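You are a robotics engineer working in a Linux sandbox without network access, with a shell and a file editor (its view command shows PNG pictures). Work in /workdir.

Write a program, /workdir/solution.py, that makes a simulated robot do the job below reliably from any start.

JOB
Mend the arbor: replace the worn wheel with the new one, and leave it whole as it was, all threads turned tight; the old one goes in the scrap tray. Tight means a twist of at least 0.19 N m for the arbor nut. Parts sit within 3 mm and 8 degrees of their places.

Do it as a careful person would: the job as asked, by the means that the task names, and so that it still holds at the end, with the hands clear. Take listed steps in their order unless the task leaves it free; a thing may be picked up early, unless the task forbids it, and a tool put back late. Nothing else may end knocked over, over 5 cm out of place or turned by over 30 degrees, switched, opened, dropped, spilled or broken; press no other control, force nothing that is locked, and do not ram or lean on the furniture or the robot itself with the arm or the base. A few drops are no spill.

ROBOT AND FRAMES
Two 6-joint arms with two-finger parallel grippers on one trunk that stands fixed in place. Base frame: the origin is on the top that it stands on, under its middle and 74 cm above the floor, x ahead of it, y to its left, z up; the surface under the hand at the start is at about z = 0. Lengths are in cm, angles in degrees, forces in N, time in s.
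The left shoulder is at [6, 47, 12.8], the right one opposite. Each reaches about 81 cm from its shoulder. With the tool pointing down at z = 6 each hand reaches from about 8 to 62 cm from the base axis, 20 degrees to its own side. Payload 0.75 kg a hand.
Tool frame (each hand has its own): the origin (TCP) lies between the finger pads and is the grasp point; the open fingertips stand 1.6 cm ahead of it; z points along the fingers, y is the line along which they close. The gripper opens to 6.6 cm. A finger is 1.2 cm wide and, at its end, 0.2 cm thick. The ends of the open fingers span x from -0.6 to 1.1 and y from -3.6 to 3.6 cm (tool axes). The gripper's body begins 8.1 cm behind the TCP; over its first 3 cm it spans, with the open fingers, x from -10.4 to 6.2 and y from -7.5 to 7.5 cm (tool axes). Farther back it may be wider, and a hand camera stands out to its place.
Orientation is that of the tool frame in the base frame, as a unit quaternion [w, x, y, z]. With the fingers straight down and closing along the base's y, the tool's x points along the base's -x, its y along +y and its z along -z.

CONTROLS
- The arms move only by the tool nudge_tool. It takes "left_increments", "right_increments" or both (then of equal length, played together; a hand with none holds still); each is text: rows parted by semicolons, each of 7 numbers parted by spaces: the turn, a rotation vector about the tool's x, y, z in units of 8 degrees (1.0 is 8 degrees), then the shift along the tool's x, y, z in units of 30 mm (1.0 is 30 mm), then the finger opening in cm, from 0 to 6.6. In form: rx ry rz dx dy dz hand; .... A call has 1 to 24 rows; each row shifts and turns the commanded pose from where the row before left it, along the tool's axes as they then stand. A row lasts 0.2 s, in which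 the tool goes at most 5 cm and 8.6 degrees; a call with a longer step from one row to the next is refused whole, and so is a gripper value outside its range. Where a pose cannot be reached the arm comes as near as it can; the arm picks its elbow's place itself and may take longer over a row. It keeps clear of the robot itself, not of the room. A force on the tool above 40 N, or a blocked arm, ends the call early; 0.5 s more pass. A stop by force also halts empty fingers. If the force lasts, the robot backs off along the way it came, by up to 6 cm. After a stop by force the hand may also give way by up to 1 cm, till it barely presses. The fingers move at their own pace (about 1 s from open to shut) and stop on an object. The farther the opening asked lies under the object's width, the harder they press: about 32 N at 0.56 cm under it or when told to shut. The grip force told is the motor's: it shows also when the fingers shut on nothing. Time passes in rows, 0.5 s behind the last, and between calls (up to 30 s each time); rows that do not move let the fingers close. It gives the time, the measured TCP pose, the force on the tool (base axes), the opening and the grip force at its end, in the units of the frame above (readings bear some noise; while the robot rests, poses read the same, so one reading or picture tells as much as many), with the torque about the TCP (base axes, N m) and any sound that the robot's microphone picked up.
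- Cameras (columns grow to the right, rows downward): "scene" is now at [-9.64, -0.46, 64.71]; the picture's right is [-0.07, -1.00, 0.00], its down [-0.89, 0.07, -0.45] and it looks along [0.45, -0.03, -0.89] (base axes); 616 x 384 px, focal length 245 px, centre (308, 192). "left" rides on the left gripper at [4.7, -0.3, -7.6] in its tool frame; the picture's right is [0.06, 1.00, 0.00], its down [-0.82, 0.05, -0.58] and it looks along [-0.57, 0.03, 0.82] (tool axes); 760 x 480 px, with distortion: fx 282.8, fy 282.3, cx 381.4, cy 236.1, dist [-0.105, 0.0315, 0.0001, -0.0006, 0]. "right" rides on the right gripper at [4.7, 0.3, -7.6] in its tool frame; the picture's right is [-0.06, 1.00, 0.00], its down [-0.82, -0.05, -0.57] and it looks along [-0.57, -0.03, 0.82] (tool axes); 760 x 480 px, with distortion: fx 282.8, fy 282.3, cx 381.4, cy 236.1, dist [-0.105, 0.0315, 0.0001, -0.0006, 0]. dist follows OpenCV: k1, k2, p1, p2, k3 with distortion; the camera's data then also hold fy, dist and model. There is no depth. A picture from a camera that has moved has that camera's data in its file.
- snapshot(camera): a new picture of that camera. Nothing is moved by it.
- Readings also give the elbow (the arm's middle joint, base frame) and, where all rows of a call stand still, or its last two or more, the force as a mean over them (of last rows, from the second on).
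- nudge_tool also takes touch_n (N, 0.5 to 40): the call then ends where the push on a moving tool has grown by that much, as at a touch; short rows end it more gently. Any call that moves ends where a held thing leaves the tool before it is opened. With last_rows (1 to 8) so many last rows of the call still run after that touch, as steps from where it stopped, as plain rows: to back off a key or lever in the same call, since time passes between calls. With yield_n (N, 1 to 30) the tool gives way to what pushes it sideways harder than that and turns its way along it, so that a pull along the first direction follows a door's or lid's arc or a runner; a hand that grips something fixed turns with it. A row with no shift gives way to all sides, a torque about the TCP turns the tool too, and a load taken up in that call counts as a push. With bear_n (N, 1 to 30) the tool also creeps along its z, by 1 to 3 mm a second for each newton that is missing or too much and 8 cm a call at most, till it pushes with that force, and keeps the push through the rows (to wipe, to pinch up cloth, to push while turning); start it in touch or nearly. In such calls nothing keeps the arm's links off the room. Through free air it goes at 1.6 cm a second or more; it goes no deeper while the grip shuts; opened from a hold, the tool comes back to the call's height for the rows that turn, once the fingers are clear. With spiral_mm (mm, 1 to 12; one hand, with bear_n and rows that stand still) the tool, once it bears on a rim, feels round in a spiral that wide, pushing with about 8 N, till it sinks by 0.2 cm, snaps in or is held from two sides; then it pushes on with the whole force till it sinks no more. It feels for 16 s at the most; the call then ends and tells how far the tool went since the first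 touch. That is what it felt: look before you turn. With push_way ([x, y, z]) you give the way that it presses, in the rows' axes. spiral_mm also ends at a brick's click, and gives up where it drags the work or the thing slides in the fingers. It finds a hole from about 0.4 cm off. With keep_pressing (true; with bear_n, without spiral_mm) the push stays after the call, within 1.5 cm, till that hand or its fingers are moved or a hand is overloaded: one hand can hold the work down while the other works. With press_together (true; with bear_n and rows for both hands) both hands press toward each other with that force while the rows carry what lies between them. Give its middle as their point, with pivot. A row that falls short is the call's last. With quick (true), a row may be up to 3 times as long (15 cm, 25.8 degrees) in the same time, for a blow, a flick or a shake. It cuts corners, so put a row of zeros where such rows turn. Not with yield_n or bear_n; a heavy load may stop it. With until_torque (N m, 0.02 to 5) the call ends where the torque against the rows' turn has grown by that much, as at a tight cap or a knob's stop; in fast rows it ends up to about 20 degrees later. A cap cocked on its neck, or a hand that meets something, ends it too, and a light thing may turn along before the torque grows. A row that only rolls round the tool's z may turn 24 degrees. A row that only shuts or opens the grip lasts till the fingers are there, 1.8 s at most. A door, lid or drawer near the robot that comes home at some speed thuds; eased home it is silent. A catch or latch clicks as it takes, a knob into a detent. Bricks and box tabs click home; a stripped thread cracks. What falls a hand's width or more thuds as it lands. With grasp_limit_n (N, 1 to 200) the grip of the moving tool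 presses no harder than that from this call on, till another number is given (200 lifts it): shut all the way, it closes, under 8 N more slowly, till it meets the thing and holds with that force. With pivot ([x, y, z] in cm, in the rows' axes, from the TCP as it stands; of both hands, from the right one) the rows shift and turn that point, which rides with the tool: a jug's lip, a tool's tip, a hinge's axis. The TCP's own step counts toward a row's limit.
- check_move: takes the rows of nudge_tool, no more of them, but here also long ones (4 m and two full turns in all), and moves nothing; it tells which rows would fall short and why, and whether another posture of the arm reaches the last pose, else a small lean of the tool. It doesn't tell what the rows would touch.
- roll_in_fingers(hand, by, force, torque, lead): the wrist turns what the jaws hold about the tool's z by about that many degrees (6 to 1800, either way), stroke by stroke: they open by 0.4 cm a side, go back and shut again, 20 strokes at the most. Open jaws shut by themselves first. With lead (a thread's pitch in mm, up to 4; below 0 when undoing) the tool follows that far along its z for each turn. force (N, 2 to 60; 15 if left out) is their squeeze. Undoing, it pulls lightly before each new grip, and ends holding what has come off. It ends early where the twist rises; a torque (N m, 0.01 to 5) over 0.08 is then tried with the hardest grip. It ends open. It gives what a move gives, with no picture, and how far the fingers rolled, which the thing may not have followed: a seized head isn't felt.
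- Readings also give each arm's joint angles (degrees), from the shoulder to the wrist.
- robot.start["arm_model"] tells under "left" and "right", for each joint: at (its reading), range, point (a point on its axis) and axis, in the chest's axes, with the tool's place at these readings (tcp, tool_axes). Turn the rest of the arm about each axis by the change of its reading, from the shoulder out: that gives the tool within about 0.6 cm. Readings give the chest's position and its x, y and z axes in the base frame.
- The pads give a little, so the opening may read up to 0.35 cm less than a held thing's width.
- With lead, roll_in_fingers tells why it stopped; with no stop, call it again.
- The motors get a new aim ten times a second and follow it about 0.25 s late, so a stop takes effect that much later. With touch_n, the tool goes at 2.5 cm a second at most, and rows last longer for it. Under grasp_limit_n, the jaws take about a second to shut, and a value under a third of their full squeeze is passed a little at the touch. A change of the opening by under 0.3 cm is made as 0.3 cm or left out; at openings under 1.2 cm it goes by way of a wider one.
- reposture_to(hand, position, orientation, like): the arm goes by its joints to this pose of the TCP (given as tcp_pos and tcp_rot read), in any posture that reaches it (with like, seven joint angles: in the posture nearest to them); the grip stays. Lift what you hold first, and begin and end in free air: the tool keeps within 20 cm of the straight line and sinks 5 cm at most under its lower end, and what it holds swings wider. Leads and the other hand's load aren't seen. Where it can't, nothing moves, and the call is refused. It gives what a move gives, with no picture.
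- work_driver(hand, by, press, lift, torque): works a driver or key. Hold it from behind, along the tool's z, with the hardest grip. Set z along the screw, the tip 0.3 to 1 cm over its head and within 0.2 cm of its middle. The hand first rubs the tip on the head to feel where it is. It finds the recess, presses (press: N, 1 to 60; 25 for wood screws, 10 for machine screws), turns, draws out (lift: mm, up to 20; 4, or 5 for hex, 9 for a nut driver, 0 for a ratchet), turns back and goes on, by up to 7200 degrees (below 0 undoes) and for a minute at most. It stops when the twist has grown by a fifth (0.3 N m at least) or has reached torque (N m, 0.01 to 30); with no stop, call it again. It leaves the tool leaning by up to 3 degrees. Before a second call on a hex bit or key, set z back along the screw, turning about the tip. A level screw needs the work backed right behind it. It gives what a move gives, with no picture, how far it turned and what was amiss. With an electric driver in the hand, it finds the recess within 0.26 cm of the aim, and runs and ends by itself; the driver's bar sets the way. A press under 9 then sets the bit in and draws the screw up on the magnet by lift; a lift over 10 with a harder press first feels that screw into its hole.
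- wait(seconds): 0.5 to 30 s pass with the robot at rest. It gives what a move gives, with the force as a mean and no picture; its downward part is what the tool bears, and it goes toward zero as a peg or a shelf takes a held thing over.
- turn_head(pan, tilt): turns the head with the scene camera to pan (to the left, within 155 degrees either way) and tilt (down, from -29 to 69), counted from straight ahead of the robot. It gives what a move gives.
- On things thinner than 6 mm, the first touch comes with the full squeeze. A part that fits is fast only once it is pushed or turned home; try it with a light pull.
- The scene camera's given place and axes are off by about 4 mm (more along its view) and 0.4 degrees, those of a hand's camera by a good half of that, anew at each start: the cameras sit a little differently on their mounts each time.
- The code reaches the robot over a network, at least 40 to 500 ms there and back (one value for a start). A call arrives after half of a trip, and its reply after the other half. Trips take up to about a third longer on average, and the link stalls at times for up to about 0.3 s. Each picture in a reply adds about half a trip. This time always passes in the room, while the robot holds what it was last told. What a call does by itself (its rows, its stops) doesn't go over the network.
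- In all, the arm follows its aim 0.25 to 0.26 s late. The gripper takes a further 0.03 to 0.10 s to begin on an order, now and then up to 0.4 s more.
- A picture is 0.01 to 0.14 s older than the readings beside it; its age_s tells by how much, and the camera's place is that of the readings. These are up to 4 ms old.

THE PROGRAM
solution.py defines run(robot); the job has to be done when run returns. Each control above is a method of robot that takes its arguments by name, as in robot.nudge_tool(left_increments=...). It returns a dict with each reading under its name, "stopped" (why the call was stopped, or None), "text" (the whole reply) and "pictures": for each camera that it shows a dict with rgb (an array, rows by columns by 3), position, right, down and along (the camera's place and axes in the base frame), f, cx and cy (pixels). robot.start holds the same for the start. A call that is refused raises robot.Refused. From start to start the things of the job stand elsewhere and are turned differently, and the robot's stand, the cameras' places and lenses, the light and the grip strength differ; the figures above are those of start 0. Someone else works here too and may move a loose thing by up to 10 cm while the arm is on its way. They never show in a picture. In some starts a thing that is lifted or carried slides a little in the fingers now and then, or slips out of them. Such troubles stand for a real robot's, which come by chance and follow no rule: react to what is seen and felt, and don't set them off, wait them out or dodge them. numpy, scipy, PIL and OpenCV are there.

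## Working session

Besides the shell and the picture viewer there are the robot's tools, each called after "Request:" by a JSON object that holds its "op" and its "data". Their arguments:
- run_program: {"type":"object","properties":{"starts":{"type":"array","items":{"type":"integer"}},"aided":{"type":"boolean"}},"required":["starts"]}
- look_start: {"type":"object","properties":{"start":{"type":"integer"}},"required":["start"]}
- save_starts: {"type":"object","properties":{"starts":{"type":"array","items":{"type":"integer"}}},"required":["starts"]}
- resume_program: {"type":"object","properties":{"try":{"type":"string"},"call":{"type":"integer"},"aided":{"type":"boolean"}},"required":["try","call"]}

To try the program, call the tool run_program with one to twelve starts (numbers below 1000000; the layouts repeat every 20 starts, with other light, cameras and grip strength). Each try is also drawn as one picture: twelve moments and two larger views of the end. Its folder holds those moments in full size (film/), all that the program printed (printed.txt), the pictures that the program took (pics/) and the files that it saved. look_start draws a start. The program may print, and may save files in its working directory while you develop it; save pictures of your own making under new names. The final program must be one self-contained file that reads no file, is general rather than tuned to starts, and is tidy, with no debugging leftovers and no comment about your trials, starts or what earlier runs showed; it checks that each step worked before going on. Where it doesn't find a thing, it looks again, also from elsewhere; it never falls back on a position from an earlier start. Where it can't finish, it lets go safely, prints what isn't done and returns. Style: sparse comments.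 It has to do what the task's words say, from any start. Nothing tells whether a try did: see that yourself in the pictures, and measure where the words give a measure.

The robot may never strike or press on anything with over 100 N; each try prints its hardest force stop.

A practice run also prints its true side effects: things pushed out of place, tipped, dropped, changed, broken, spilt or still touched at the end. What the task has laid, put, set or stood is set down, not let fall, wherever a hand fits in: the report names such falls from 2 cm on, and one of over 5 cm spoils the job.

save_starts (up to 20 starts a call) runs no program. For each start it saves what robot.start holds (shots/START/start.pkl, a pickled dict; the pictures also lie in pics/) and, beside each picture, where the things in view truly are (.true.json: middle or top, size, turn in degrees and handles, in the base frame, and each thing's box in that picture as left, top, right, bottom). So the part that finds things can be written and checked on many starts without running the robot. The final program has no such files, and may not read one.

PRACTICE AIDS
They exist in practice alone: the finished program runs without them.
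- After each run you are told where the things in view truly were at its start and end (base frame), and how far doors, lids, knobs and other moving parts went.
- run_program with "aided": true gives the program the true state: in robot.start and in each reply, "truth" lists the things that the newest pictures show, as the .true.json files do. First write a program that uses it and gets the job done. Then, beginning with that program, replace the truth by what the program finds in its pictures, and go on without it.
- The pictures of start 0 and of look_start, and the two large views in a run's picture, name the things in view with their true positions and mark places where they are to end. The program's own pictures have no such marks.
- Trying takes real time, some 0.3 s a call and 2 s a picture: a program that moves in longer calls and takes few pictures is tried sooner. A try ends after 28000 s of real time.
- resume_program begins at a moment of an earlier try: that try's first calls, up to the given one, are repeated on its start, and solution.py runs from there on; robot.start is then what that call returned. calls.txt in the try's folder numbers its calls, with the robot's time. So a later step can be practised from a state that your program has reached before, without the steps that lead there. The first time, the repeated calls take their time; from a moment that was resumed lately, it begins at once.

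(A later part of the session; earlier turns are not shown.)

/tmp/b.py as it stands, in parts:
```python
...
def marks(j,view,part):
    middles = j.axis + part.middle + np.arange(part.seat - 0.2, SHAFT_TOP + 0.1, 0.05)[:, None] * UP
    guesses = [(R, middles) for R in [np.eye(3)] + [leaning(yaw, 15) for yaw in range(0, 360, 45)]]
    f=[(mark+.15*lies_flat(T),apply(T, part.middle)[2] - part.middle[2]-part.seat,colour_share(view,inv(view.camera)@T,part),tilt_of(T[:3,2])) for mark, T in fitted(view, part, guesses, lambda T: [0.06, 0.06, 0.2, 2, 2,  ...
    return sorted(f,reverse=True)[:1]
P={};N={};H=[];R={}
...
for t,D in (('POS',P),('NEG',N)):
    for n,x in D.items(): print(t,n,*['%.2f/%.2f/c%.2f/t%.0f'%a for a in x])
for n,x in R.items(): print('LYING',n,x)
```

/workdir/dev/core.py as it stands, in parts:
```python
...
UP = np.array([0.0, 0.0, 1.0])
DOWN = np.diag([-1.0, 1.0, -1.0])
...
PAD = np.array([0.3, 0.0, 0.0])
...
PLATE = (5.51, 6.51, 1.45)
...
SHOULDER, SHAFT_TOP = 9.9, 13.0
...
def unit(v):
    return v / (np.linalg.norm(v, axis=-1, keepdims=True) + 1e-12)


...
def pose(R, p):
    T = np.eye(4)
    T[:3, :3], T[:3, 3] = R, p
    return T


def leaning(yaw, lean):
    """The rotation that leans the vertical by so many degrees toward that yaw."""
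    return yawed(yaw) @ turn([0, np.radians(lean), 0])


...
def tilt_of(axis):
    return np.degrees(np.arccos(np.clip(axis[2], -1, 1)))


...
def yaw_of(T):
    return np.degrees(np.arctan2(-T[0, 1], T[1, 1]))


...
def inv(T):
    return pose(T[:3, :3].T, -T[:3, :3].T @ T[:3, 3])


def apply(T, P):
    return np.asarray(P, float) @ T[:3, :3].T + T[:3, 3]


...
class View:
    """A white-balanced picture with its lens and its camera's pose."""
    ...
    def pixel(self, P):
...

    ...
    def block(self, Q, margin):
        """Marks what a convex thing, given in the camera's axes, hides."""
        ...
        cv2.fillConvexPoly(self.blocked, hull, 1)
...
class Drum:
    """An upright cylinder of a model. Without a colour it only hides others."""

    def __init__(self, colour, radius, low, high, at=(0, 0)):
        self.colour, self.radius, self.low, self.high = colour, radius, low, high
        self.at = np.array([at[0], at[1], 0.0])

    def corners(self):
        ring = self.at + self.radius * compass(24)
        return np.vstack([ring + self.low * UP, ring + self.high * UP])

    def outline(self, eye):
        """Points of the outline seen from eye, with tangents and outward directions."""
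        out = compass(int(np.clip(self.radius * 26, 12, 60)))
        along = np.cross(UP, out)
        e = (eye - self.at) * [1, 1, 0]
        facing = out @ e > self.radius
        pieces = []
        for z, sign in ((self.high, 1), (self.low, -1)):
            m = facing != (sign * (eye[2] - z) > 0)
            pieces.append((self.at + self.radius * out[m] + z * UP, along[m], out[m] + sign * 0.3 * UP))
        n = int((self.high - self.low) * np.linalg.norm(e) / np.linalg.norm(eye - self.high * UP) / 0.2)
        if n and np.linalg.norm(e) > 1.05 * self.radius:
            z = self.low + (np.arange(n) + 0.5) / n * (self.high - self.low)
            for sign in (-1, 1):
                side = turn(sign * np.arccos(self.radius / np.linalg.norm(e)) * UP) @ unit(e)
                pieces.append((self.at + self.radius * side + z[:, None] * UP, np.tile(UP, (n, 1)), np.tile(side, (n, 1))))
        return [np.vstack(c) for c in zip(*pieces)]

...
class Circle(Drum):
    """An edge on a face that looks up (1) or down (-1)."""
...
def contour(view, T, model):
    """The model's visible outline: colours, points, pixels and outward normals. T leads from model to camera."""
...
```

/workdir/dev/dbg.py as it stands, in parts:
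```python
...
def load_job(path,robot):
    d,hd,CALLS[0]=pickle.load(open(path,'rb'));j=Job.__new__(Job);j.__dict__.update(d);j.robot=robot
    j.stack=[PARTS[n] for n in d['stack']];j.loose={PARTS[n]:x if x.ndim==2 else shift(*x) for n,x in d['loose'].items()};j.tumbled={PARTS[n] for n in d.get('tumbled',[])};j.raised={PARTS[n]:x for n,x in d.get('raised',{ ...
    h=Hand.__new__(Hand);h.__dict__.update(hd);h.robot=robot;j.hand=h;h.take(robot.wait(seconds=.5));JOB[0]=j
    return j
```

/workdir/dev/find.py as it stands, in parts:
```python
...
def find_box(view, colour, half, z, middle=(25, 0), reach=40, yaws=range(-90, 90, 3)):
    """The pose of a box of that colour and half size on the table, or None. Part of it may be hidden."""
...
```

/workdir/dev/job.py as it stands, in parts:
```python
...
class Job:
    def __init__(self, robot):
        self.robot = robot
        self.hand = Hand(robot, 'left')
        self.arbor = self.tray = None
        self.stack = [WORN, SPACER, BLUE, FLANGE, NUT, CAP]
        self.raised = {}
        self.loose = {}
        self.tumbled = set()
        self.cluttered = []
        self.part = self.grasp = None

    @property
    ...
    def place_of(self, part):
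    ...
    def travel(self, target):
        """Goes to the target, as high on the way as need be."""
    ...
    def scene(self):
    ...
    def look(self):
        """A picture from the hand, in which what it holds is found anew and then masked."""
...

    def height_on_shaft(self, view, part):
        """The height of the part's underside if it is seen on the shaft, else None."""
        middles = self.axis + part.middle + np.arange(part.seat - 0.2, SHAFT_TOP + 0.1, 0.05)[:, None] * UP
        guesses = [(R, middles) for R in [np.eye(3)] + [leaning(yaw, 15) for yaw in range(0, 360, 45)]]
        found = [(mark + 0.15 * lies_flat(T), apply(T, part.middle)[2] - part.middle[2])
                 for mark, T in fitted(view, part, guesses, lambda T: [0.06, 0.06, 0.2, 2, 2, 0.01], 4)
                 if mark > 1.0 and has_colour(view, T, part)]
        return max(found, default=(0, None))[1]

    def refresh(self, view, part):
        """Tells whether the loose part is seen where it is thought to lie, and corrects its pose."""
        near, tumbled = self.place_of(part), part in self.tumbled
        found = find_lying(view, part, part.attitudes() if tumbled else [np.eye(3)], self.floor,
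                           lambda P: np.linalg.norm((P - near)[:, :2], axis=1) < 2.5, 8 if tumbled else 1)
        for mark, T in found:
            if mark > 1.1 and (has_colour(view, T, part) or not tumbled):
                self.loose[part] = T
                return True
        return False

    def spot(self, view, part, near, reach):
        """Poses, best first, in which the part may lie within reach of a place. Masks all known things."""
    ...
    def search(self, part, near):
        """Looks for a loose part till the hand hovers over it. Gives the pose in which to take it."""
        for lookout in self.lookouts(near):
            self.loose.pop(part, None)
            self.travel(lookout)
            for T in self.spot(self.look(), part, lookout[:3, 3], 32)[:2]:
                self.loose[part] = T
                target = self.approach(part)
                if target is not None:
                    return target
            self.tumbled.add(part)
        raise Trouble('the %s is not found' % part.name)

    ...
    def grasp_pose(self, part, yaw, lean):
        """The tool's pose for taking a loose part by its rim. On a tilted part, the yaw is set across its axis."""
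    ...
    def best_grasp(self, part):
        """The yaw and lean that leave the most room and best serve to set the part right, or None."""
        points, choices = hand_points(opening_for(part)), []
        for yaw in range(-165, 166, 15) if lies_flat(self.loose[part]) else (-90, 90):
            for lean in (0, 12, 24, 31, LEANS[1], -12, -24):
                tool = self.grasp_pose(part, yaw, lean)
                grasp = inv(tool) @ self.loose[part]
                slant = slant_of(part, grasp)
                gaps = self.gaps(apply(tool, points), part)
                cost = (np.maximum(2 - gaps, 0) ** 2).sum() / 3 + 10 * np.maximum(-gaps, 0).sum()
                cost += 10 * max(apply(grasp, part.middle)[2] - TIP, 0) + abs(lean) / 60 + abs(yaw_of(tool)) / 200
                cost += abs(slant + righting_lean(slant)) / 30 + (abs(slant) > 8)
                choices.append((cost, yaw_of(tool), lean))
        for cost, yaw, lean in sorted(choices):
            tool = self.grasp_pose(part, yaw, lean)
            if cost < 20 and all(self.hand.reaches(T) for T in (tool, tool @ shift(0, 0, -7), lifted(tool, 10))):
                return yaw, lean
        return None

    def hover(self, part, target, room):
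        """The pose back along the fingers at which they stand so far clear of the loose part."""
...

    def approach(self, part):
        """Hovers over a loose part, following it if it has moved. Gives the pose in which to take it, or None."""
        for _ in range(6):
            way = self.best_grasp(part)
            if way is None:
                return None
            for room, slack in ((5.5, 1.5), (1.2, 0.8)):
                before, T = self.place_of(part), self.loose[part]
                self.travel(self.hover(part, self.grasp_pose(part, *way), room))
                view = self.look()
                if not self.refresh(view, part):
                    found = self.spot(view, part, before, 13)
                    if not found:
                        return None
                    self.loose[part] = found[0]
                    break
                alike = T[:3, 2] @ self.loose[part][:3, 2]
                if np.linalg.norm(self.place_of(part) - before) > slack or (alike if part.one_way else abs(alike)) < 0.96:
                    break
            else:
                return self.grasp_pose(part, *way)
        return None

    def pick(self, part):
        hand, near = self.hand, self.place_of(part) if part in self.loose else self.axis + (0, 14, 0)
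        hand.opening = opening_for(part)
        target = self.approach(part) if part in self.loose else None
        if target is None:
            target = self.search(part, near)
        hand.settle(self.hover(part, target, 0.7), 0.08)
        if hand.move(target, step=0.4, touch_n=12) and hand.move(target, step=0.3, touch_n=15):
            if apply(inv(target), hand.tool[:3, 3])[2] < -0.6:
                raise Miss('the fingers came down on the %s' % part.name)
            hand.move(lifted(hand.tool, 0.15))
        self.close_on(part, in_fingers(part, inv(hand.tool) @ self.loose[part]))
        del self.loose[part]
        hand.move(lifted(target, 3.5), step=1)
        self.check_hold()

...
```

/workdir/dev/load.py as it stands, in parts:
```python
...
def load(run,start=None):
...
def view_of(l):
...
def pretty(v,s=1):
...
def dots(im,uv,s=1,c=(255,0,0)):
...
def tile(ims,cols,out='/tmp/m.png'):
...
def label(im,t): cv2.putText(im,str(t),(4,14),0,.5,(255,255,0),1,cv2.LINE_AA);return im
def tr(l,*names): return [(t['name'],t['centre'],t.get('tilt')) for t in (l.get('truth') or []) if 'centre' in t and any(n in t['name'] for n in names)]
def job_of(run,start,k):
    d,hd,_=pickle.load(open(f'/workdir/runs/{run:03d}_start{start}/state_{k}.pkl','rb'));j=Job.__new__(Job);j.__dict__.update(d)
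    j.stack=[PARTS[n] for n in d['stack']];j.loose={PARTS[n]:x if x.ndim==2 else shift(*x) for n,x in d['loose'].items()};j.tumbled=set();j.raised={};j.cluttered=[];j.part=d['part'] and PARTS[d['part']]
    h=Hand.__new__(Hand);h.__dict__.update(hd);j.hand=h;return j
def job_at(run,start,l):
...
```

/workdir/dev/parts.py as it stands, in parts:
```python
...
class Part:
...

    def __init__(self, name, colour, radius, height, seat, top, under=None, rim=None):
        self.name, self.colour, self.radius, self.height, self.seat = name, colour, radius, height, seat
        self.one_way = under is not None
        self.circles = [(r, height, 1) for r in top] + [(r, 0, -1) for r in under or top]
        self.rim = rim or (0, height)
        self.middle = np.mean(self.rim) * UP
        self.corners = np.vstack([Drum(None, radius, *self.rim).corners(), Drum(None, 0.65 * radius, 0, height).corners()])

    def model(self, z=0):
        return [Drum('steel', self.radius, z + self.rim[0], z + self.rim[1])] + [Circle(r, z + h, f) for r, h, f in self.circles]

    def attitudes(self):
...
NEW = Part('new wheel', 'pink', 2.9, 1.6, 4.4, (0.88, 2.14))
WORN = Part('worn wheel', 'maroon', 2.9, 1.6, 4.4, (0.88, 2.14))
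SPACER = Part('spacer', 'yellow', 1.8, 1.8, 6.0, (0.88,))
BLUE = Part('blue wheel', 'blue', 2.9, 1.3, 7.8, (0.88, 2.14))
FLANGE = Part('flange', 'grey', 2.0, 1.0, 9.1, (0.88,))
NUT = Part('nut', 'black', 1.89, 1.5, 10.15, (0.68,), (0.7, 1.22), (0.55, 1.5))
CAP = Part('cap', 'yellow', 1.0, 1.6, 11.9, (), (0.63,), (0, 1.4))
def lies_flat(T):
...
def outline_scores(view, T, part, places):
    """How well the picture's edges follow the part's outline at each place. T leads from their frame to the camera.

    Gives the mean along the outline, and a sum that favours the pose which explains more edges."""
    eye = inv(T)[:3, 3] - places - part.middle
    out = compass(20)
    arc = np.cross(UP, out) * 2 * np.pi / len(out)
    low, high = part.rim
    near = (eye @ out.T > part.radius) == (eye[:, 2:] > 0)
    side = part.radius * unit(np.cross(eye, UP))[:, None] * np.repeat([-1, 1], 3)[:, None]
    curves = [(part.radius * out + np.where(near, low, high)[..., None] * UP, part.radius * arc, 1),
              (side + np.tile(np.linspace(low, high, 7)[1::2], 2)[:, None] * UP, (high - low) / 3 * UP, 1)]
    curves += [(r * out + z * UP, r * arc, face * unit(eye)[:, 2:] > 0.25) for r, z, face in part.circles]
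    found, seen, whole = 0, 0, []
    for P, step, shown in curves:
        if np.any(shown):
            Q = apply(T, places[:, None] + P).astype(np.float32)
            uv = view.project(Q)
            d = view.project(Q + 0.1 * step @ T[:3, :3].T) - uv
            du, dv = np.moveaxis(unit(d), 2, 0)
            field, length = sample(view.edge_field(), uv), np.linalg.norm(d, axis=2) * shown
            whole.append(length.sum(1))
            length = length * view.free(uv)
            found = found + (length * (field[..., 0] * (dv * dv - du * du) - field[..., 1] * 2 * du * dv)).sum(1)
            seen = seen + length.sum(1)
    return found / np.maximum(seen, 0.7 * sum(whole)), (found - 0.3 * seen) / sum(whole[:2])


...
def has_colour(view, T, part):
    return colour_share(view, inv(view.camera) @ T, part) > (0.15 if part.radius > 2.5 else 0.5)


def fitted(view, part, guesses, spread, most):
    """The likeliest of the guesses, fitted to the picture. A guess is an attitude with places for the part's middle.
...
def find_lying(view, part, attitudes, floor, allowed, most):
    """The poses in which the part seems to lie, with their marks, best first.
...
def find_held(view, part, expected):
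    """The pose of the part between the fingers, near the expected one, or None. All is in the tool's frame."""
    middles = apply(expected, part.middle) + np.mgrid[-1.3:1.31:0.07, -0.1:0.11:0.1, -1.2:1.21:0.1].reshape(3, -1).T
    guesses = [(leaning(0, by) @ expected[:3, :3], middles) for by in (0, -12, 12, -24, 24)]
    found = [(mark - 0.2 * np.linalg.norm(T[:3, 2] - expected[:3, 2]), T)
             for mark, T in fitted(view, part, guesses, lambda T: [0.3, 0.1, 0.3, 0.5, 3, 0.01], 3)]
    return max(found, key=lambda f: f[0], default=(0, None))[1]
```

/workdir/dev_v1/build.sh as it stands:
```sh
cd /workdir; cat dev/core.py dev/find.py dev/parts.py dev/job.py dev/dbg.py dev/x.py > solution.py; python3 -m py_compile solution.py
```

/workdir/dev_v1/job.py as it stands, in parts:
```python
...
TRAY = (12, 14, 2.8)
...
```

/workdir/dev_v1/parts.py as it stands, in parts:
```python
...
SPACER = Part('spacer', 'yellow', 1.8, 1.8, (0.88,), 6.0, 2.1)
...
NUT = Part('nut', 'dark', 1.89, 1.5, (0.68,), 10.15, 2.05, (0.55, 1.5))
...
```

View /tmp/m.png

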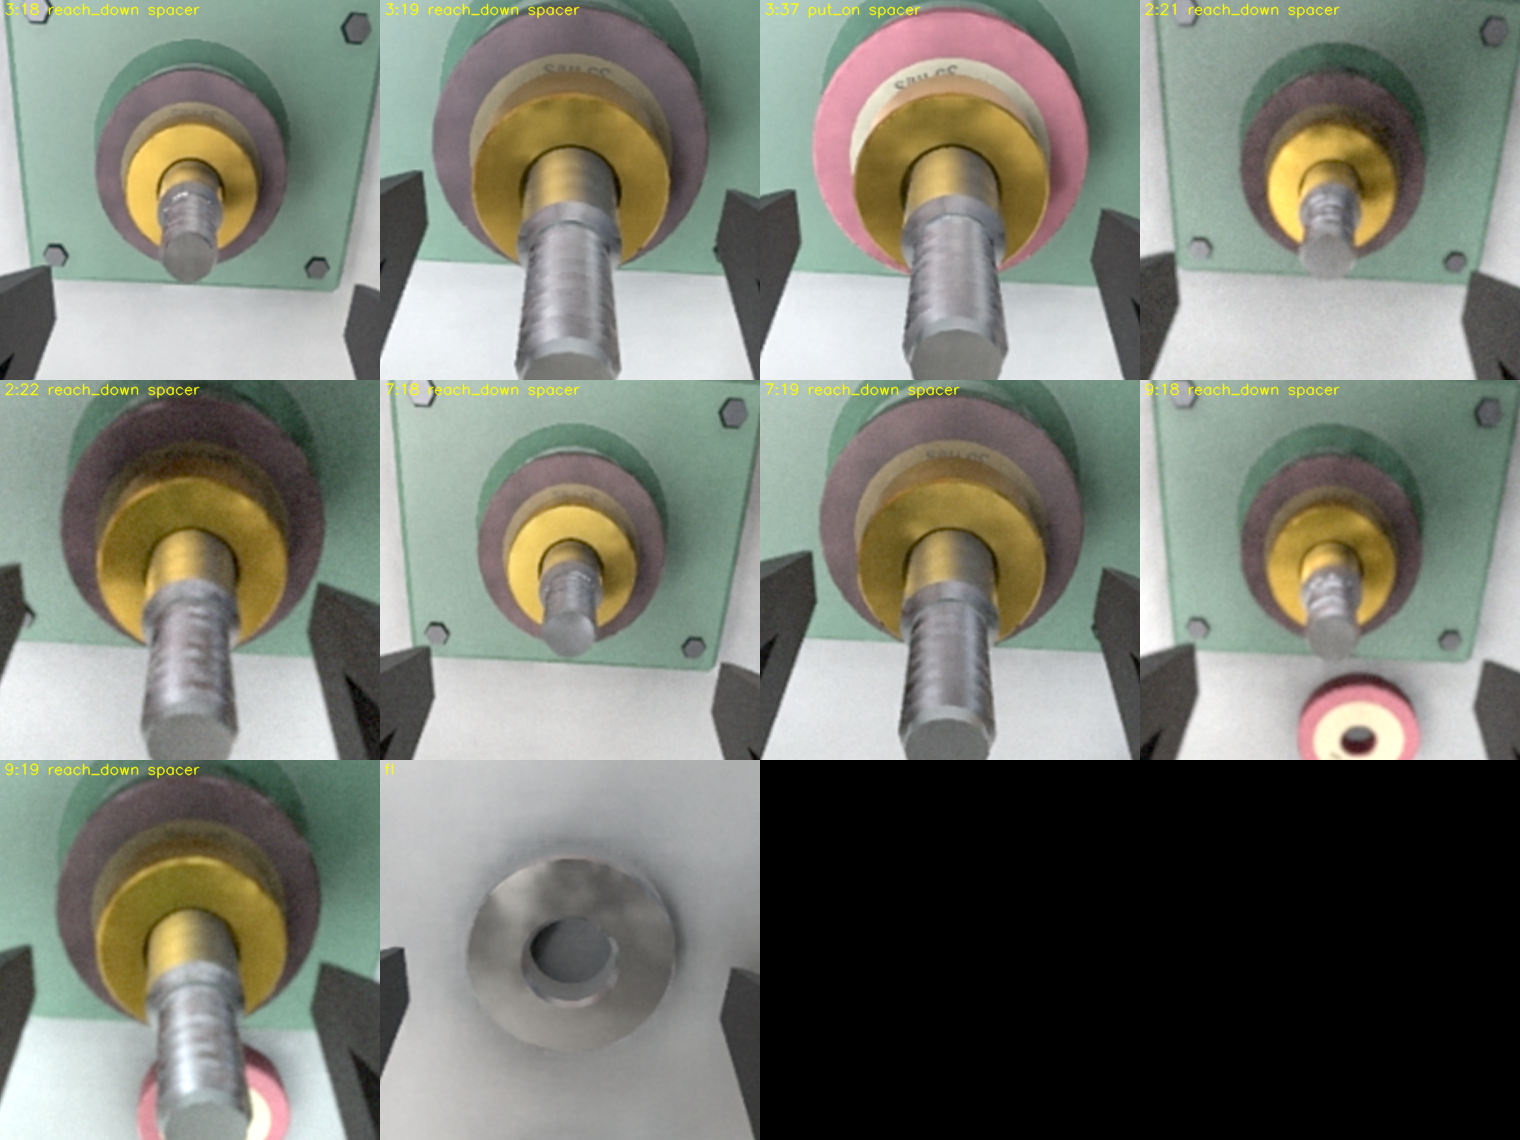

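```bash
cd /workdir; python3 - <<'E'
def edit(p,*pairs):
    s=open(p).read()
    for a,b in pairs:
        assert s.count(a)==1,(s.count(a),a)
        s=s.replace(a,b)
    open(p,'w').write(s)
edit('dev/core.py',
('''    """An upright cylinder of a model. Without a colour it only hides others."""

    def __init__(self, colour, radius, low, high, at=(0, 0)):
        self.colour, self.radius, self.low, self.high = colour, radius, low, high
''','''    """An upright cylinder of a model. Without a colour it only hides others.

    A shiny one, seen from above, mirrors what it stands on, so that only its top face shows."""

    def __init__(self, colour, radius, low, high, at=(0, 0), shiny=False):
        self.colour, self.radius, self.low, self.high, self.shiny = colour, radius, low, high, shiny
'''),
('''        facing = out @ e > self.radius
''','''        facing = (out @ e > self.radius) & ~(self.shiny & (abs(unit(eye - self.high * UP)[2]) > 0.7))
'''))
edit('dev/parts.py',
('top, under=None, rim=None):','top, under=None, rim=None, shiny=False):'),
('''        self.one_way = under is not None
''','''        self.one_way, self.shiny = under is not None, shiny
'''),
('''        return [Drum('steel', self.radius, z + self.rim[0], z + self.rim[1])] + [Circle(r, z + h, f) for r, h, f in self.circles]
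''','''        body = Drum('steel', self.radius, z + self.rim[0], z + self.rim[1], shiny=self.shiny)
        return [body] + [Circle(r, z + h, face) for r, h, face in self.circles]
'''),
("6.0, (0.88,))","6.0, (0.88,), shiny=True)"),("9.1, (0.88,))","9.1, (0.88,), shiny=True)"),
('''    near = (eye @ out.T > part.radius) == (eye[:, 2:] > 0)
''','''    near = ((eye @ out.T > part.radius) & ~(part.shiny & (abs(unit(eye)[:, 2:]) > 0.7))) == (eye[:, 2:] > 0)
'''),
('''> (0.15 if part.radius > 2.5 else 0.5)''','''> {'grey': 0.8, 'black': 0.8, 'yellow': 0.35}.get(part.colour, 0.15)'''),
('''    guesses = [(leaning(0, by) @ expected[:3, :3], middles) for by in (0, -12, 12, -24, 24)]
    found = [(mark - 0.2 * np.linalg.norm(T[:3, 2] - expected[:3, 2]), T)
             for mark, T in fitted(view, part, guesses, lambda T: [0.3, 0.1, 0.3, 0.5, 3, 0.01], 3)]
''','''    found = [(mark - 0.2 * (by != 0), T) for by in (0, -12, 12, -24, 24) for mark, T in fitted(
        view, part, [(leaning(0, by) @ expected[:3, :3], middles)], lambda T: [0.3, 0.1, 0.3, 0.5, 2, 0.01], 1)]
'''))
s=open('dev/job.py').read()
a=s.index('    def height_on_shaft');b=s.index('    def refresh(')
s=s[:a]+'''    def height_on_shaft(self, view, part):
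        """The height of the part's underside if it is seen on the shaft, level or cocked, else None."""
        if part is not CAP:
            view.block(apply(inv(view.camera) @ self.arbor, Drum(None, 0.6, part.seat + part.height + 0.8, SHAFT_TOP).corners()), 2)
        middles = self.axis + part.middle + np.arange(part.seat - 0.1, SHAFT_TOP + 0.1, 0.05)[:, None] * UP
        for attitudes, lowest in (([np.eye(3)], part.seat - 0.15), ([leaning(yaw, 15) for yaw in range(0, 360, 45)], part.seat + 0.5)):
            found = [(mark, apply(T, part.middle)[2] - part.middle[2]) for mark, T in fitted(
                view, part, [(R, middles) for R in attitudes], lambda T: [0.06, 0.06, 0.2, 1, 1, 0.01], 3)
                if mark > 0.9 and has_colour(view, T, part)]
            if found and max(found)[1] > lowest:
                return max(found)[1]
        return None

'''+s[b:]
open('dev/job.py','w').write(s)
s=open('/tmp/b.py').read()
s=s.replace("    middles = j.axis","    z=j.height_on_shaft(view,part)\n    middles = j.axis").replace("[np.eye(3)] + [leaning(yaw, 15) for yaw in range(0, 360, 45)]","[np.eye(3)]").replace("mark+.15*lies_flat(T)","mark").replace("tilt_of(T[:3,2]))","-9 if z is None else z-part.seat)").replace("t%.0f'%a","=%.2f'%a").replace("part.seat - 0.2","part.seat - 0.1").replace("return sorted(f,reverse=True)[:1]","return sorted(f,reverse=True)[:1] or [(0,0,0,-9 if z is None else z-part.seat)]").replace("2, 2, 0.01]","1, 1, 0.01]")
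s=s.replace("*['%.2f/%.2f/c%.2f/=%.2f'%a for a in x]","*['%.2f/%.2f/c%.2f/=%.2f'%a for a in x if a!=(0,0,0,-9) or t=='POS']")
open('/tmp/b.py','w').write(s)
E
cat > /tmp/ed.py <<'E'
def edit(p,*pairs):
    s=open(p).read()
    for a,b in pairs:
        assert s.count(a)==1,(s.count(a),a)
        s=s.replace(a,b)
    open(p,'w').write(s)
def between(p,a,b,new):
    s=open(p).read();i=s.index(a);k=s.index(b,i) if b else len(s);open(p,'w').write(s[:i]+new+s[k:])
E
cp /tmp/ed.py dev/ed.py
OMP_NUM_THREADS=1 python3 /tmp/b.py 3 2 4 > /tmp/b1.log 2>&1 & OMP_NUM_THREADS=1 python3 /tmp/b.py 7 9 13 > /tmp/b2.log 2>&1; wait; cat /tmp/b1.log /tmp/b2.log
```

```text
cap [0.2  0.01 2.08] 0.1 0.2s | nut [ 0.21 -0.    2.15] 0.4 0.2s | flan [0.24 0.01 2.04] -0.7 0.2s | blue [0.36 0.01 2.08] 0.9 0.3s | spac [0.24 0.01 2.05] -0.1 0.2s | worn [0.26 0.02 1.88] 0.9 0.3s | worn [0.26 0.02 1.88] 0.8 0.3s | new  [0.25 0.02 2.03] 1.4 0.3s | spac [0.33 0.01 2.08] -0.7 0.2s | blue [0.27 0.02 1.92] 1.7 0.3s | flan [0.25 0.02 2.06] 0.0 0.2s | nut [-0.18  0.03  2.64] -10.8 0.2s | cap [0.28 0.01 2.  ] 0.2 0.2s | cap [0.31 0.01 1.91] 0.2 0.2s | nut [0.23 0.01 2.19] 0.4 0.2s | flan [0.82 0.   2.08] -0.8 0.2s | blue [0.18 0.01 1.92] 0.8 0.3s | spac [0.4  0.01 2.03] -0.4 0.2s | cap [0.29 0.   1.95] 0.1 0.2s | nut [0.28 0.01 1.78] 0.8 0.2s | flan [0.22 0.   1.86] -1.0 0.2s | blue [ 0.36 -0.    1.94] 1.1 0.3s | spac [ 0.39 -0.    1.92] -0.6 0.2s
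POS cap 1.59/0.07/c0.98/=0.07 1.58/0.09/c0.98/=0.09 1.59/0.13/c0.97/=0.13 1.58/0.11/c0.98/=0.11 1.59/0.15/c0.98/=0.15 1.59/0.05/c0.98/=0.05 1.55/0.07/c0.97/=0.07
POS nut 1.31/0.09/c0.95/=0.09 1.17/0.08/c0.95/=0.08 1.27/0.11/c0.95/=0.11 1.26/0.08/c0.97/=0.08 1.30/0.04/c0.98/=0.04 1.13/1.17/c0.98/=1.17 1.31/1.15/c0.99/=1.15 1.27/0.06/c0.96/=0.06 1.29/0.07/c0.97/=0.07
POS flange 1.51/-0.02/c0.99/=-0.02 1.17/0.05/c0.99/=0.05 1.36/0.10/c0.98/=0.10 1.54/0.04/c0.99/=0.04 1.38/0.11/c0.99/=0.11 1.66/-0.01/c0.99/=-0.01 1.17/0.08/c0.98/=0.08
POS blue wheel 2.01/-0.03/c0.50/=-0.03 1.85/0.02/c0.49/=0.02 1.91/0.02/c0.49/=0.02 1.89/-0.00/c0.48/=-0.00 1.76/0.04/c0.48/=0.04 1.96/-0.05/c0.49/=-0.05 1.78/0.03/c0.48/=0.03
POS spacer 1.55/-0.06/c0.96/=-0.06 1.33/0.17/c0.88/=0.17 1.36/-0.05/c0.84/=-0.05 1.39/-0.00/c0.99/=-0.00 1.46/0.15/c0.96/=0.15 1.53/-0.04/c0.97/=-0.04 1.32/0.16/c0.90/=0.16
POS worn wheel 1.74/-0.06/c0.42/=-0.06 1.64/0.06/c0.43/=0.06 1.53/-0.08/c0.34/=-0.08 1.54/0.05/c0.33/=0.05 1.66/-0.03/c0.39/=-0.03 1.67/0.05/c0.41/=0.05
POS new wheel 1.74/0.06/c0.48/=0.06
NEG cap
NEG nut 1.08/-0.27/c0.50/=-9.00 0.97/-0.27/c0.51/=-9.00 1.23/-0.22/c0.43/=-9.00
NEG flange 1.70/-0.15/c0.59/=-9.00 1.60/-0.16/c0.18/=-9.00
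NEG blue wheel
NEG spacer
LYING worn wheel ['2.13 c0.42 z0.35']
LYING new wheel ['2.29 c0.47 z0.03', '2.25 c0.50 z0.06', '2.29 c0.47 z0.01', '2.26 c0.50 z0.04']
LYING spacer ['1.91 c0.80 z-0.22', '1.82 c0.82 z0.08']
LYING blue wheel ['2.32 c0.46 z0.00', '2.29 c0.48 z0.05']
LYING flange ['1.61 c1.00 z-0.22', '1.03 c1.00 z-0.09']
LYING nut ['1.60 c1.00 z0.03', '1.52 c1.00 z0.08']
LYING cap ['1.70 c0.93 z-0.00', '1.70 c0.94 z0.01']
cap [0.35 0.01 2.02] 0.3 0.2s | nut [0.39 0.   1.9 ] 0.9 0.2s | flan [0.39 0.03 1.83] 0.2 0.2s | blue [ 0.45 -0.    1.91] 1.0 0.3s | spac [0.31 0.   1.95] -0.1 0.2s | worn [0.41 0.01 1.99] 0.8 0.3s | new  [0.5  0.01 1.99] 1.7 0.3s | cap [0.2  0.01 2.19] 0.0 0.2s | nut [0.44 0.   1.7 ] 0.6 0.2s | flan [0.29 0.02 1.87] 0.8 0.2s | blue [0.33 0.02 1.83] 1.1 0.3s | spac [0.17 0.02 2.23] 0.1 0.2s | cap [0.41 0.01 2.07] 0.6 0.2s | nut [0.34 0.02 2.09] 0.6 0.2s | flan [0.15 0.01 2.02] 0.0 0.2s | blue [0.28 0.01 1.91] 1.0 0.3s
POS cap 1.60/0.08/c0.97/=0.08 1.57/0.07/c0.97/=0.07 1.56/0.10/c0.99/=0.10 1.54/0.07/c0.99/=0.07 1.61/0.11/c0.99/=0.11 1.60/0.10/c0.98/=0.10
POS nut 1.27/0.08/c0.97/=0.08 1.30/0.07/c0.97/=0.07 1.15/0.08/c0.96/=0.08 1.39/0.07/c0.96/=0.07 1.33/0.06/c0.97/=0.06 1.35/0.09/c0.96/=0.09
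POS flange 1.64/-0.06/c0.99/=-0.06 1.28/0.07/c0.99/=0.07 1.40/0.10/c0.99/=0.10 1.41/0.16/c0.99/=0.16 1.49/0.03/c0.99/=0.03 1.27/0.08/c0.99/=0.08
POS blue wheel 1.93/-0.04/c0.53/=-0.04 1.76/0.02/c0.47/=0.02 1.90/-0.01/c0.47/=-0.01 1.80/0.04/c0.48/=0.04 1.98/-0.02/c0.49/=-0.02 1.83/0.02/c0.47/=0.02
POS spacer 1.56/-0.04/c0.96/=-0.04 1.30/0.19/c0.90/=0.19 1.34/0.15/c0.98/=0.15 1.45/0.21/c0.93/=0.21 1.47/0.02/c0.96/=0.02 1.33/0.02/c0.92/=0.02
POS worn wheel 1.76/-0.05/c0.34/=-0.05 1.70/0.04/c0.41/=0.04 1.65/-0.04/c0.31/=-0.04 1.51/0.04/c0.32/=0.04
POS new wheel 1.69/0.03/c0.46/=0.03
NEG cap 0.72/0.31/c0.00/=-9.00
NEG nut 1.19/-0.21/c0.36/=-9.00 0.75/-0.17/c0.58/=-9.00 0.95/-0.18/c0.50/=-9.00
NEG flange 1.62/-0.13/c0.19/=-9.00 1.65/-0.13/c0.41/=-9.00
NEG blue wheel
NEG spacer
LYING worn wheel ['2.14 c0.36 z0.34']
LYING new wheel ['2.20 c0.71 z-0.15', '2.20 c0.59 z0.02']
LYING spacer ['1.86 c0.72 z-0.31', '1.81 c0.82 z-0.02', '1.87 c0.51 z-0.23', '1.90 c0.38 z-0.29', '1.88 c0.52 z-0.24', '1.90 c0.49 z-0.28', '1.91 c0.51 z-0.28', []]
```

```bash
cd /workdir; cat > /tmp/v.py <<'E'
exec(open('/workdir/dev/load.py').read())
ims=[]
def draw(im,v,T,part,c):
    _,_,uv,_=contour(v,inv(v.camera)@T,part.model());dots(im,uv,2,c)
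def crop(im,v,at,r=130):
    u=np.int32(v.pixel(at)*2);u=np.clip(u,r*1,np.array(im.shape[1::-1])-r);return im[u[1]-r:u[1]+r,u[0]-r:u[0]+r].copy()
L=load(18,3);l=L[48];v=view_of(l);v.camera=l['mount'];e=pose(DOWN,PAD+2*UP);part=NUT
middles = apply(e, part.middle) + np.mgrid[-1.3:1.31:0.07, -0.1:0.11:0.1, -1.2:1.21:0.1].reshape(3, -1).T
for by in (0,-12,12):
    for m,T in fitted(v,part,[(leaning(0,by)@DOWN,middles)],lambda T:[.3,.1,.3,.5,2,.01],1):
        im=pretty(v,2);draw(im,v,T,part,(255,0,0));ims.append(label(crop(im,v,apply(e,part.middle),200),'%d %.2f %s'%(by,m,T[:3,3])))
L=load(18,7)
for k,l in enumerate(L):
    if l['tag'].startswith('fetch spacer'):
        v=view_of(l);j=job_at(18,7,l);near=j.place_of(SPACER);f=find_lying(v,SPACER,[np.eye(3)],j.floor,lambda P: np.linalg.norm((P - near)[:, :2], axis=1) < 2.5,1)
        print(k,near,l['tool'][2,3],tr(l,'spacer'))
        im=pretty(v,2)
        if f: draw(im,v,f[0][1],SPACER,(255,0,0))
        ims.append(label(crop(im,v,near,200),k))
tile(ims,4)
E
python3 /tmp/v.py
```

```text
29 [ 7.48 27.87  0.9 ] 8.789511604992462 [('wheel spacer', [7.8, 27.3, 0.9], 0)]
30 [ 7.6  27.87  0.77] 4.882540443174585 [('wheel spacer', [7.8, 27.3, 0.9], 0)]
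33 [ 7.34 27.26  0.66] 8.261156620417713 [('wheel spacer', [7.5, 26.7, 0.9], 0)]
35 [ 7.35 27.26  0.62] 8.11055222351739 [('wheel spacer', [7.5, 26.7, 0.9], 0)]
37 [ 7.29 27.25  0.63] 8.101994543019151 [('wheel spacer', [7.5, 26.7, 0.9], 0)]
39 [ 7.34 27.27  0.63] 8.080160014822686 [('wheel spacer', [7.5, 26.7, 0.9], 0)]
41 [ 7.31 27.27  0.63] 8.145197004087139 [('wheel spacer', [7.5, 26.7, 0.9], 0)]
```

View /tmp/m.png

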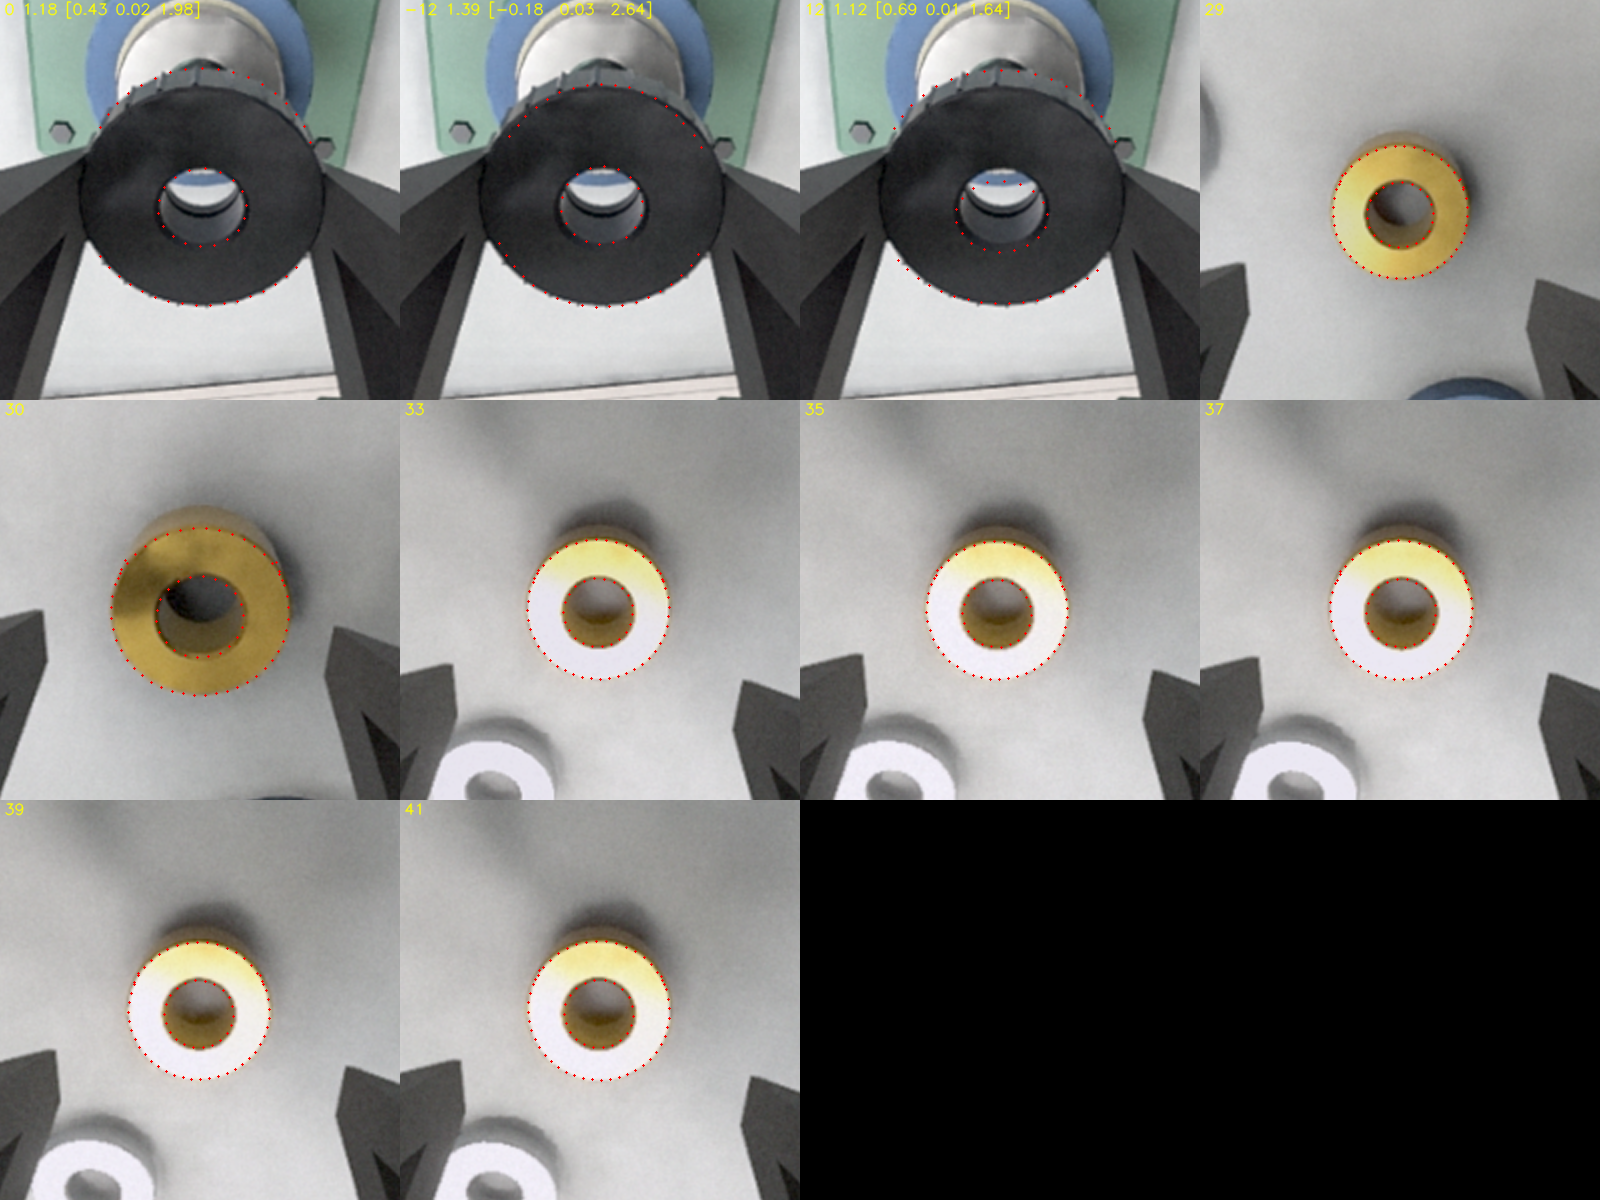

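```bash
cd /workdir; python3 - <<'E'
exec(open('dev/ed.py').read())
edit('dev/parts.py',("10.15, (0.68,), (0.7, 1.22)","10.15, (0.68, 1.85), (0.7, 1.22)"),("'yellow': 0.35}","'yellow': 0.25}"),
("'yellow', 1.8, 1.8,","'yellow', 1.78, 1.8,"),("'grey', 2.0, 1.0,","'grey', 1.98, 1.0,"))
edit('dev/job.py',
("if mark > 1.1 and (has_colour(view, T, part) or not tumbled):","if mark > 1.0 and has_colour(view, T, part) if tumbled else mark > 0.8:"),
("        self.cluttered = []\n","        self.cluttered = []\n        self.tried_ways = []\n"),
("                choices.append((cost, yaw_of(tool), lean))\n","""                cost += 0.4 * sum(abs(yaw_of(tool) - y) < 25 and lean == l for y, l in self.tried_ways)
                choices.append((cost, yaw_of(tool), lean))
"""))
between('dev/job.py','    def approach(','    def pick(','''    def approach(self, part):
        """Hovers over a loose part, following it if it has moved. Gives the pose in which to take it, or None."""
        for _ in range(6):
            way = self.best_grasp(part)
            if way is None:
                return None
            for close, room, slack in ((False, 5.5, 1.5), (True, 1.2, 0.8)):
                place, axis = self.place_of(part), self.loose[part][:3, 2]
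                self.travel(self.hover(part, self.grasp_pose(part, *way), room))
                view = self.look()
                if not self.refresh(view, part):
                    found = self.spot(view, part, place, 13)
                    if not found and (part in self.tumbled or not close):
                        self.tried_ways.append(way)
                        return None
                    self.loose[part] = found[0] if found else self.loose[part]
                alike = axis @ self.loose[part][:3, 2]
                if np.linalg.norm(self.place_of(part) - place) > slack or (alike if part.one_way else abs(alike)) < 0.96:
                    break
            else:
                return way
        return None

''')
edit('dev/job.py',
('''        target = self.approach(part) if part in self.loose else None
        if target is None:
            target = self.search(part, near)
''','''        way = part in self.loose and self.approach(part) or self.search(part, near)
        self.tried_ways.append(way)
        target = self.grasp_pose(part, *way)
'''),
('''        del self.loose[part]
''','''        del self.loose[part]
        self.tried_ways = []
'''),
('''                target = self.approach(part)
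                if target is not None:
                    return target
''','''                way = self.approach(part)
                if way:
                    return way
'''),
("till the hand hovers over it. Gives the pose in which to take it.","till the hand hovers over it. Gives the yaw and lean for taking it."),
("following it if it has moved. Gives the pose in which to take it, or None.","following it if it has moved. Gives the yaw and lean for taking it, or None."))
edit('dev/dbg.py',("j.cluttered=d.get('cluttered',[]);","j.cluttered=d.get('cluttered',[]);j.tried_ways=[];"))
edit('dev/load.py',("j.cluttered=[]","j.cluttered=[];j.tried_ways=[]"))
E
cat > /tmp/s.py <<'E'
exec(open('/workdir/dev/load.py').read())
import json,time
class R: pass
for s in range(20):
    st=pickle.load(open(f'/workdir/shots/{s}/start.pkl','rb'));r=R();r.start=st;j=Job(r)
    v=View(st['pictures']['scene']);t0=time.time()
    j.arbor = find_box(v, 'green', PLATE[:2], 1.0);j.tray = find_box(v, 'red', TRAY[:2], 1.6)
    f=j.spot(v,NEW,j.axis,45)
    T=json.load(open(glob.glob(f'/workdir/shots/{s}/pics/*scene.true.json')[0]));T=T['things'] if isinstance(T,dict) else T
    c=[t['centre'] for t in T if t['name']=='new wheel']
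    print(s,j.axis,j.tray[:3,3],[apply(x,NEW.middle)-c[0] for x in f] if c else f,c,'%.1fs'%(time.time()-t0))
E
OMP_NUM_THREADS=1 python3 /tmp/b.py 3 7 > /tmp/b1.log 2>&1 & OMP_NUM_THREADS=1 python3 /tmp/s.py; wait; grep -v "^NEG\|POS blue\|POS cap\|POS worn" /tmp/b1.log
```

```text
0 [22.5  10.38  0.  ] [22.95 -9.75  0.  ] [array([0.54, 0.31, 0.02])] [[9.7, 16.3, 0.8]] 0.5s
1 [21.92  5.92  0.  ] [ 22.66 -14.23   0.  ] [array([-0.09,  0.87, -0.09])] [[20.2, 21.8, 0.8]] 0.6s
2 [26.12  5.12  0.  ] [ 26.75 -15.12   0.  ] [array([-0.48,  0.01, -0.17])] [[10.3, 13.9, 0.8]] 0.6s
3 [22.55 10.35  0.  ] [22.88 -9.88  0.  ] [array([ 0.55,  0.2 , -0.07])] [[5.2, 13.1, 0.8]] 0.6s
4 [26.51  5.28  0.  ] [ 26.8 -14.6   0. ] [array([-0.21,  0.25,  0.01])] [[18.6, 9.1, 0.8]] 0.7s
5 [22.12 10.12  0.  ] [ 22.58 -10.25   0.  ] [array([0.43, 0.2 , 0.12])] [[30.0, 22.4, 0.8]] 0.6s
6 [27.07 10.5   0.  ] [27.62 -9.62  0.  ] [array([0.24, 0.47, 0.05])] [[16.3, 19.9, 0.8]] 0.6s
7 [21.75 10.44  0.  ] [22.38 -9.62  0.  ] [array([ 0.07,  0.57, -0.15])] [[19.2, 20.2, 0.8]] 0.6s
8 [21.75 10.62  0.  ] [22.12 -9.38  0.  ] [array([-0.05,  0.66, -0.08])] [[12.2, 23.8, 0.8]] 0.6s
9 [27.29  4.79  0.  ] [ 27.8  -15.59   0.  ] [] [[36.6, 6.8, 0.8]] 0.6s
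10 [21.94  4.    0.  ] [ 22.16 -16.23   0.  ] [array([ 0.34, -0.93, -0.09])] [[16.9, 32.1, 0.8]] 0.7s
11 [26.5  10.06  0.  ] [ 27.   -10.21   0.  ] [array([-0.37, -0.01,  0.06])] [[33.9, 23.6, 0.8]] 0.8s
12 [22.    9.81  0.  ] [ 22.43 -10.14   0.  ] [array([ 0.19, -0.32, -0.08])] [[28.5, 28.3, 0.8]] 0.9s
13 [21.88 10.62  0.  ] [22.37 -9.71  0.  ] [array([-0.08,  0.67, -0.02])] [[8.3, 11.4, 0.8]] 0.6s
14 [22.25 10.12  0.  ] [22.88 -9.88  0.  ] [array([ 0.55,  0.04, -0.15])] [[7.8, 18.0, 0.8]] 0.6s
15 [21.38  9.38  0.  ] [ 21.86 -10.83   0.  ] [array([-0.49, -0.68,  0.05])] [[20.2, 32.4, 0.8]] 0.6s
16 [22.5  10.38  0.  ] [ 23.12 -10.12   0.  ] [array([ 0.9 ,  0.6 , -0.02])] [[27.1, 23.8, 0.8]] 0.6s
17 [21.97 10.22  0.  ] [22.39 -9.67  0.  ] [array([0.15, 0.34, 0.02])] [[15.7, 25.8, 0.8]] 0.6s
18 [22.08  9.96  0.  ] [ 22.5  -10.25   0.  ] [array([ 0.4 , -0.07,  0.07])] [[23.5, 23.3, 0.8]] 0.6s
19 [22.75 10.56  0.  ] [23.16 -9.73  0.  ] [array([ 0.9 ,  0.62, -0.05])] [[20.4, 19.7, 0.8]] 0.6s
cap [0.2  0.01 2.08] 0.1 0.2s | nut [0.19 0.01 2.12] -1.9 0.3s | flan [0.27 0.   1.97] -0.9 0.2s | blue [0.36 0.01 2.08] 0.9 0.3s | spac [0.19 0.01 2.08] -0.3 0.2s | worn [0.26 0.02 1.88] 0.9 0.3s | worn [0.26 0.02 1.88] 0.8 0.3s | new  [0.25 0.02 2.03] 1.4 0.3s | spac [-0.13  0.02  2.45] -10.6 0.2s | blue [0.27 0.02 1.92] 1.7 0.3s | flan [0.29 0.01 1.98] 0.0 0.2s | nut [0.42 0.02 1.96] -1.6 0.3s | cap [0.28 0.01 2.  ] 0.2 0.3s | cap [0.35 0.01 2.02] 0.3 0.2s | nut [0.35 0.   1.9 ] -2.1 0.4s | flan [0.44 0.03 1.73] 0.4 0.2s | blue [ 0.45 -0.    1.91] 1.0 0.3s | spac [0.36 0.01 1.85] 0.1 0.2s | worn [0.41 0.01 1.99] 0.8 0.3s | new  [0.5  0.01 1.99] 1.7 0.3s
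POS nut 1.73/0.15/c0.94/=0.15 1.77/0.15/c0.95/=0.15 1.85/0.18/c0.95/=0.18 1.62/0.16/c0.96/=0.16 1.77/0.14/c0.96/=0.14
POS flange 1.53/0.06/c0.99/=0.06 1.15/0.13/c0.99/=0.13 1.36/0.15/c0.99/=0.15 1.65/0.05/c0.99/=0.05 1.25/0.14/c0.99/=0.14
POS spacer 1.55/0.06/c0.96/=0.06 1.31/0.23/c0.89/=0.23 1.43/0.03/c0.85/=0.03 1.56/0.06/c0.96/=0.06 1.28/0.25/c0.90/=0.25
POS new wheel 1.74/0.06/c0.48/=0.06 1.69/0.03/c0.46/=0.03
LYING worn wheel ['2.13 c0.42 z0.35', '2.14 c0.36 z0.34']
LYING new wheel ['2.29 c0.47 z0.03', '2.25 c0.50 z0.06', '2.29 c0.47 z0.01', '2.26 c0.50 z0.04', '2.20 c0.71 z-0.15', '2.20 c0.59 z0.02']
LYING spacer ['1.95 c0.80 z-0.07', '1.78 c0.82 z0.17', '1.90 c0.72 z-0.15', '1.79 c0.81 z0.10', '1.92 c0.51 z-0.09', '1.95 c0.38 z-0.14', '1.93 c0.52 z-0.10', '1.95 c0.50 z-0.13', '1.95 c0.51 z-0.13']
LYING blue wheel ['2.32 c0.46 z0.00', '2.29 c0.48 z0.05']
LYING flange ['1.67 c1.00 z-0.08', '1.06 c1.00 z-0.00']
LYING nut ['1.96 c0.99 z0.32', '2.10 c1.00 z0.19']
LYING cap ['1.70 c0.93 z-0.00', '1.70 c0.94 z0.01']
```

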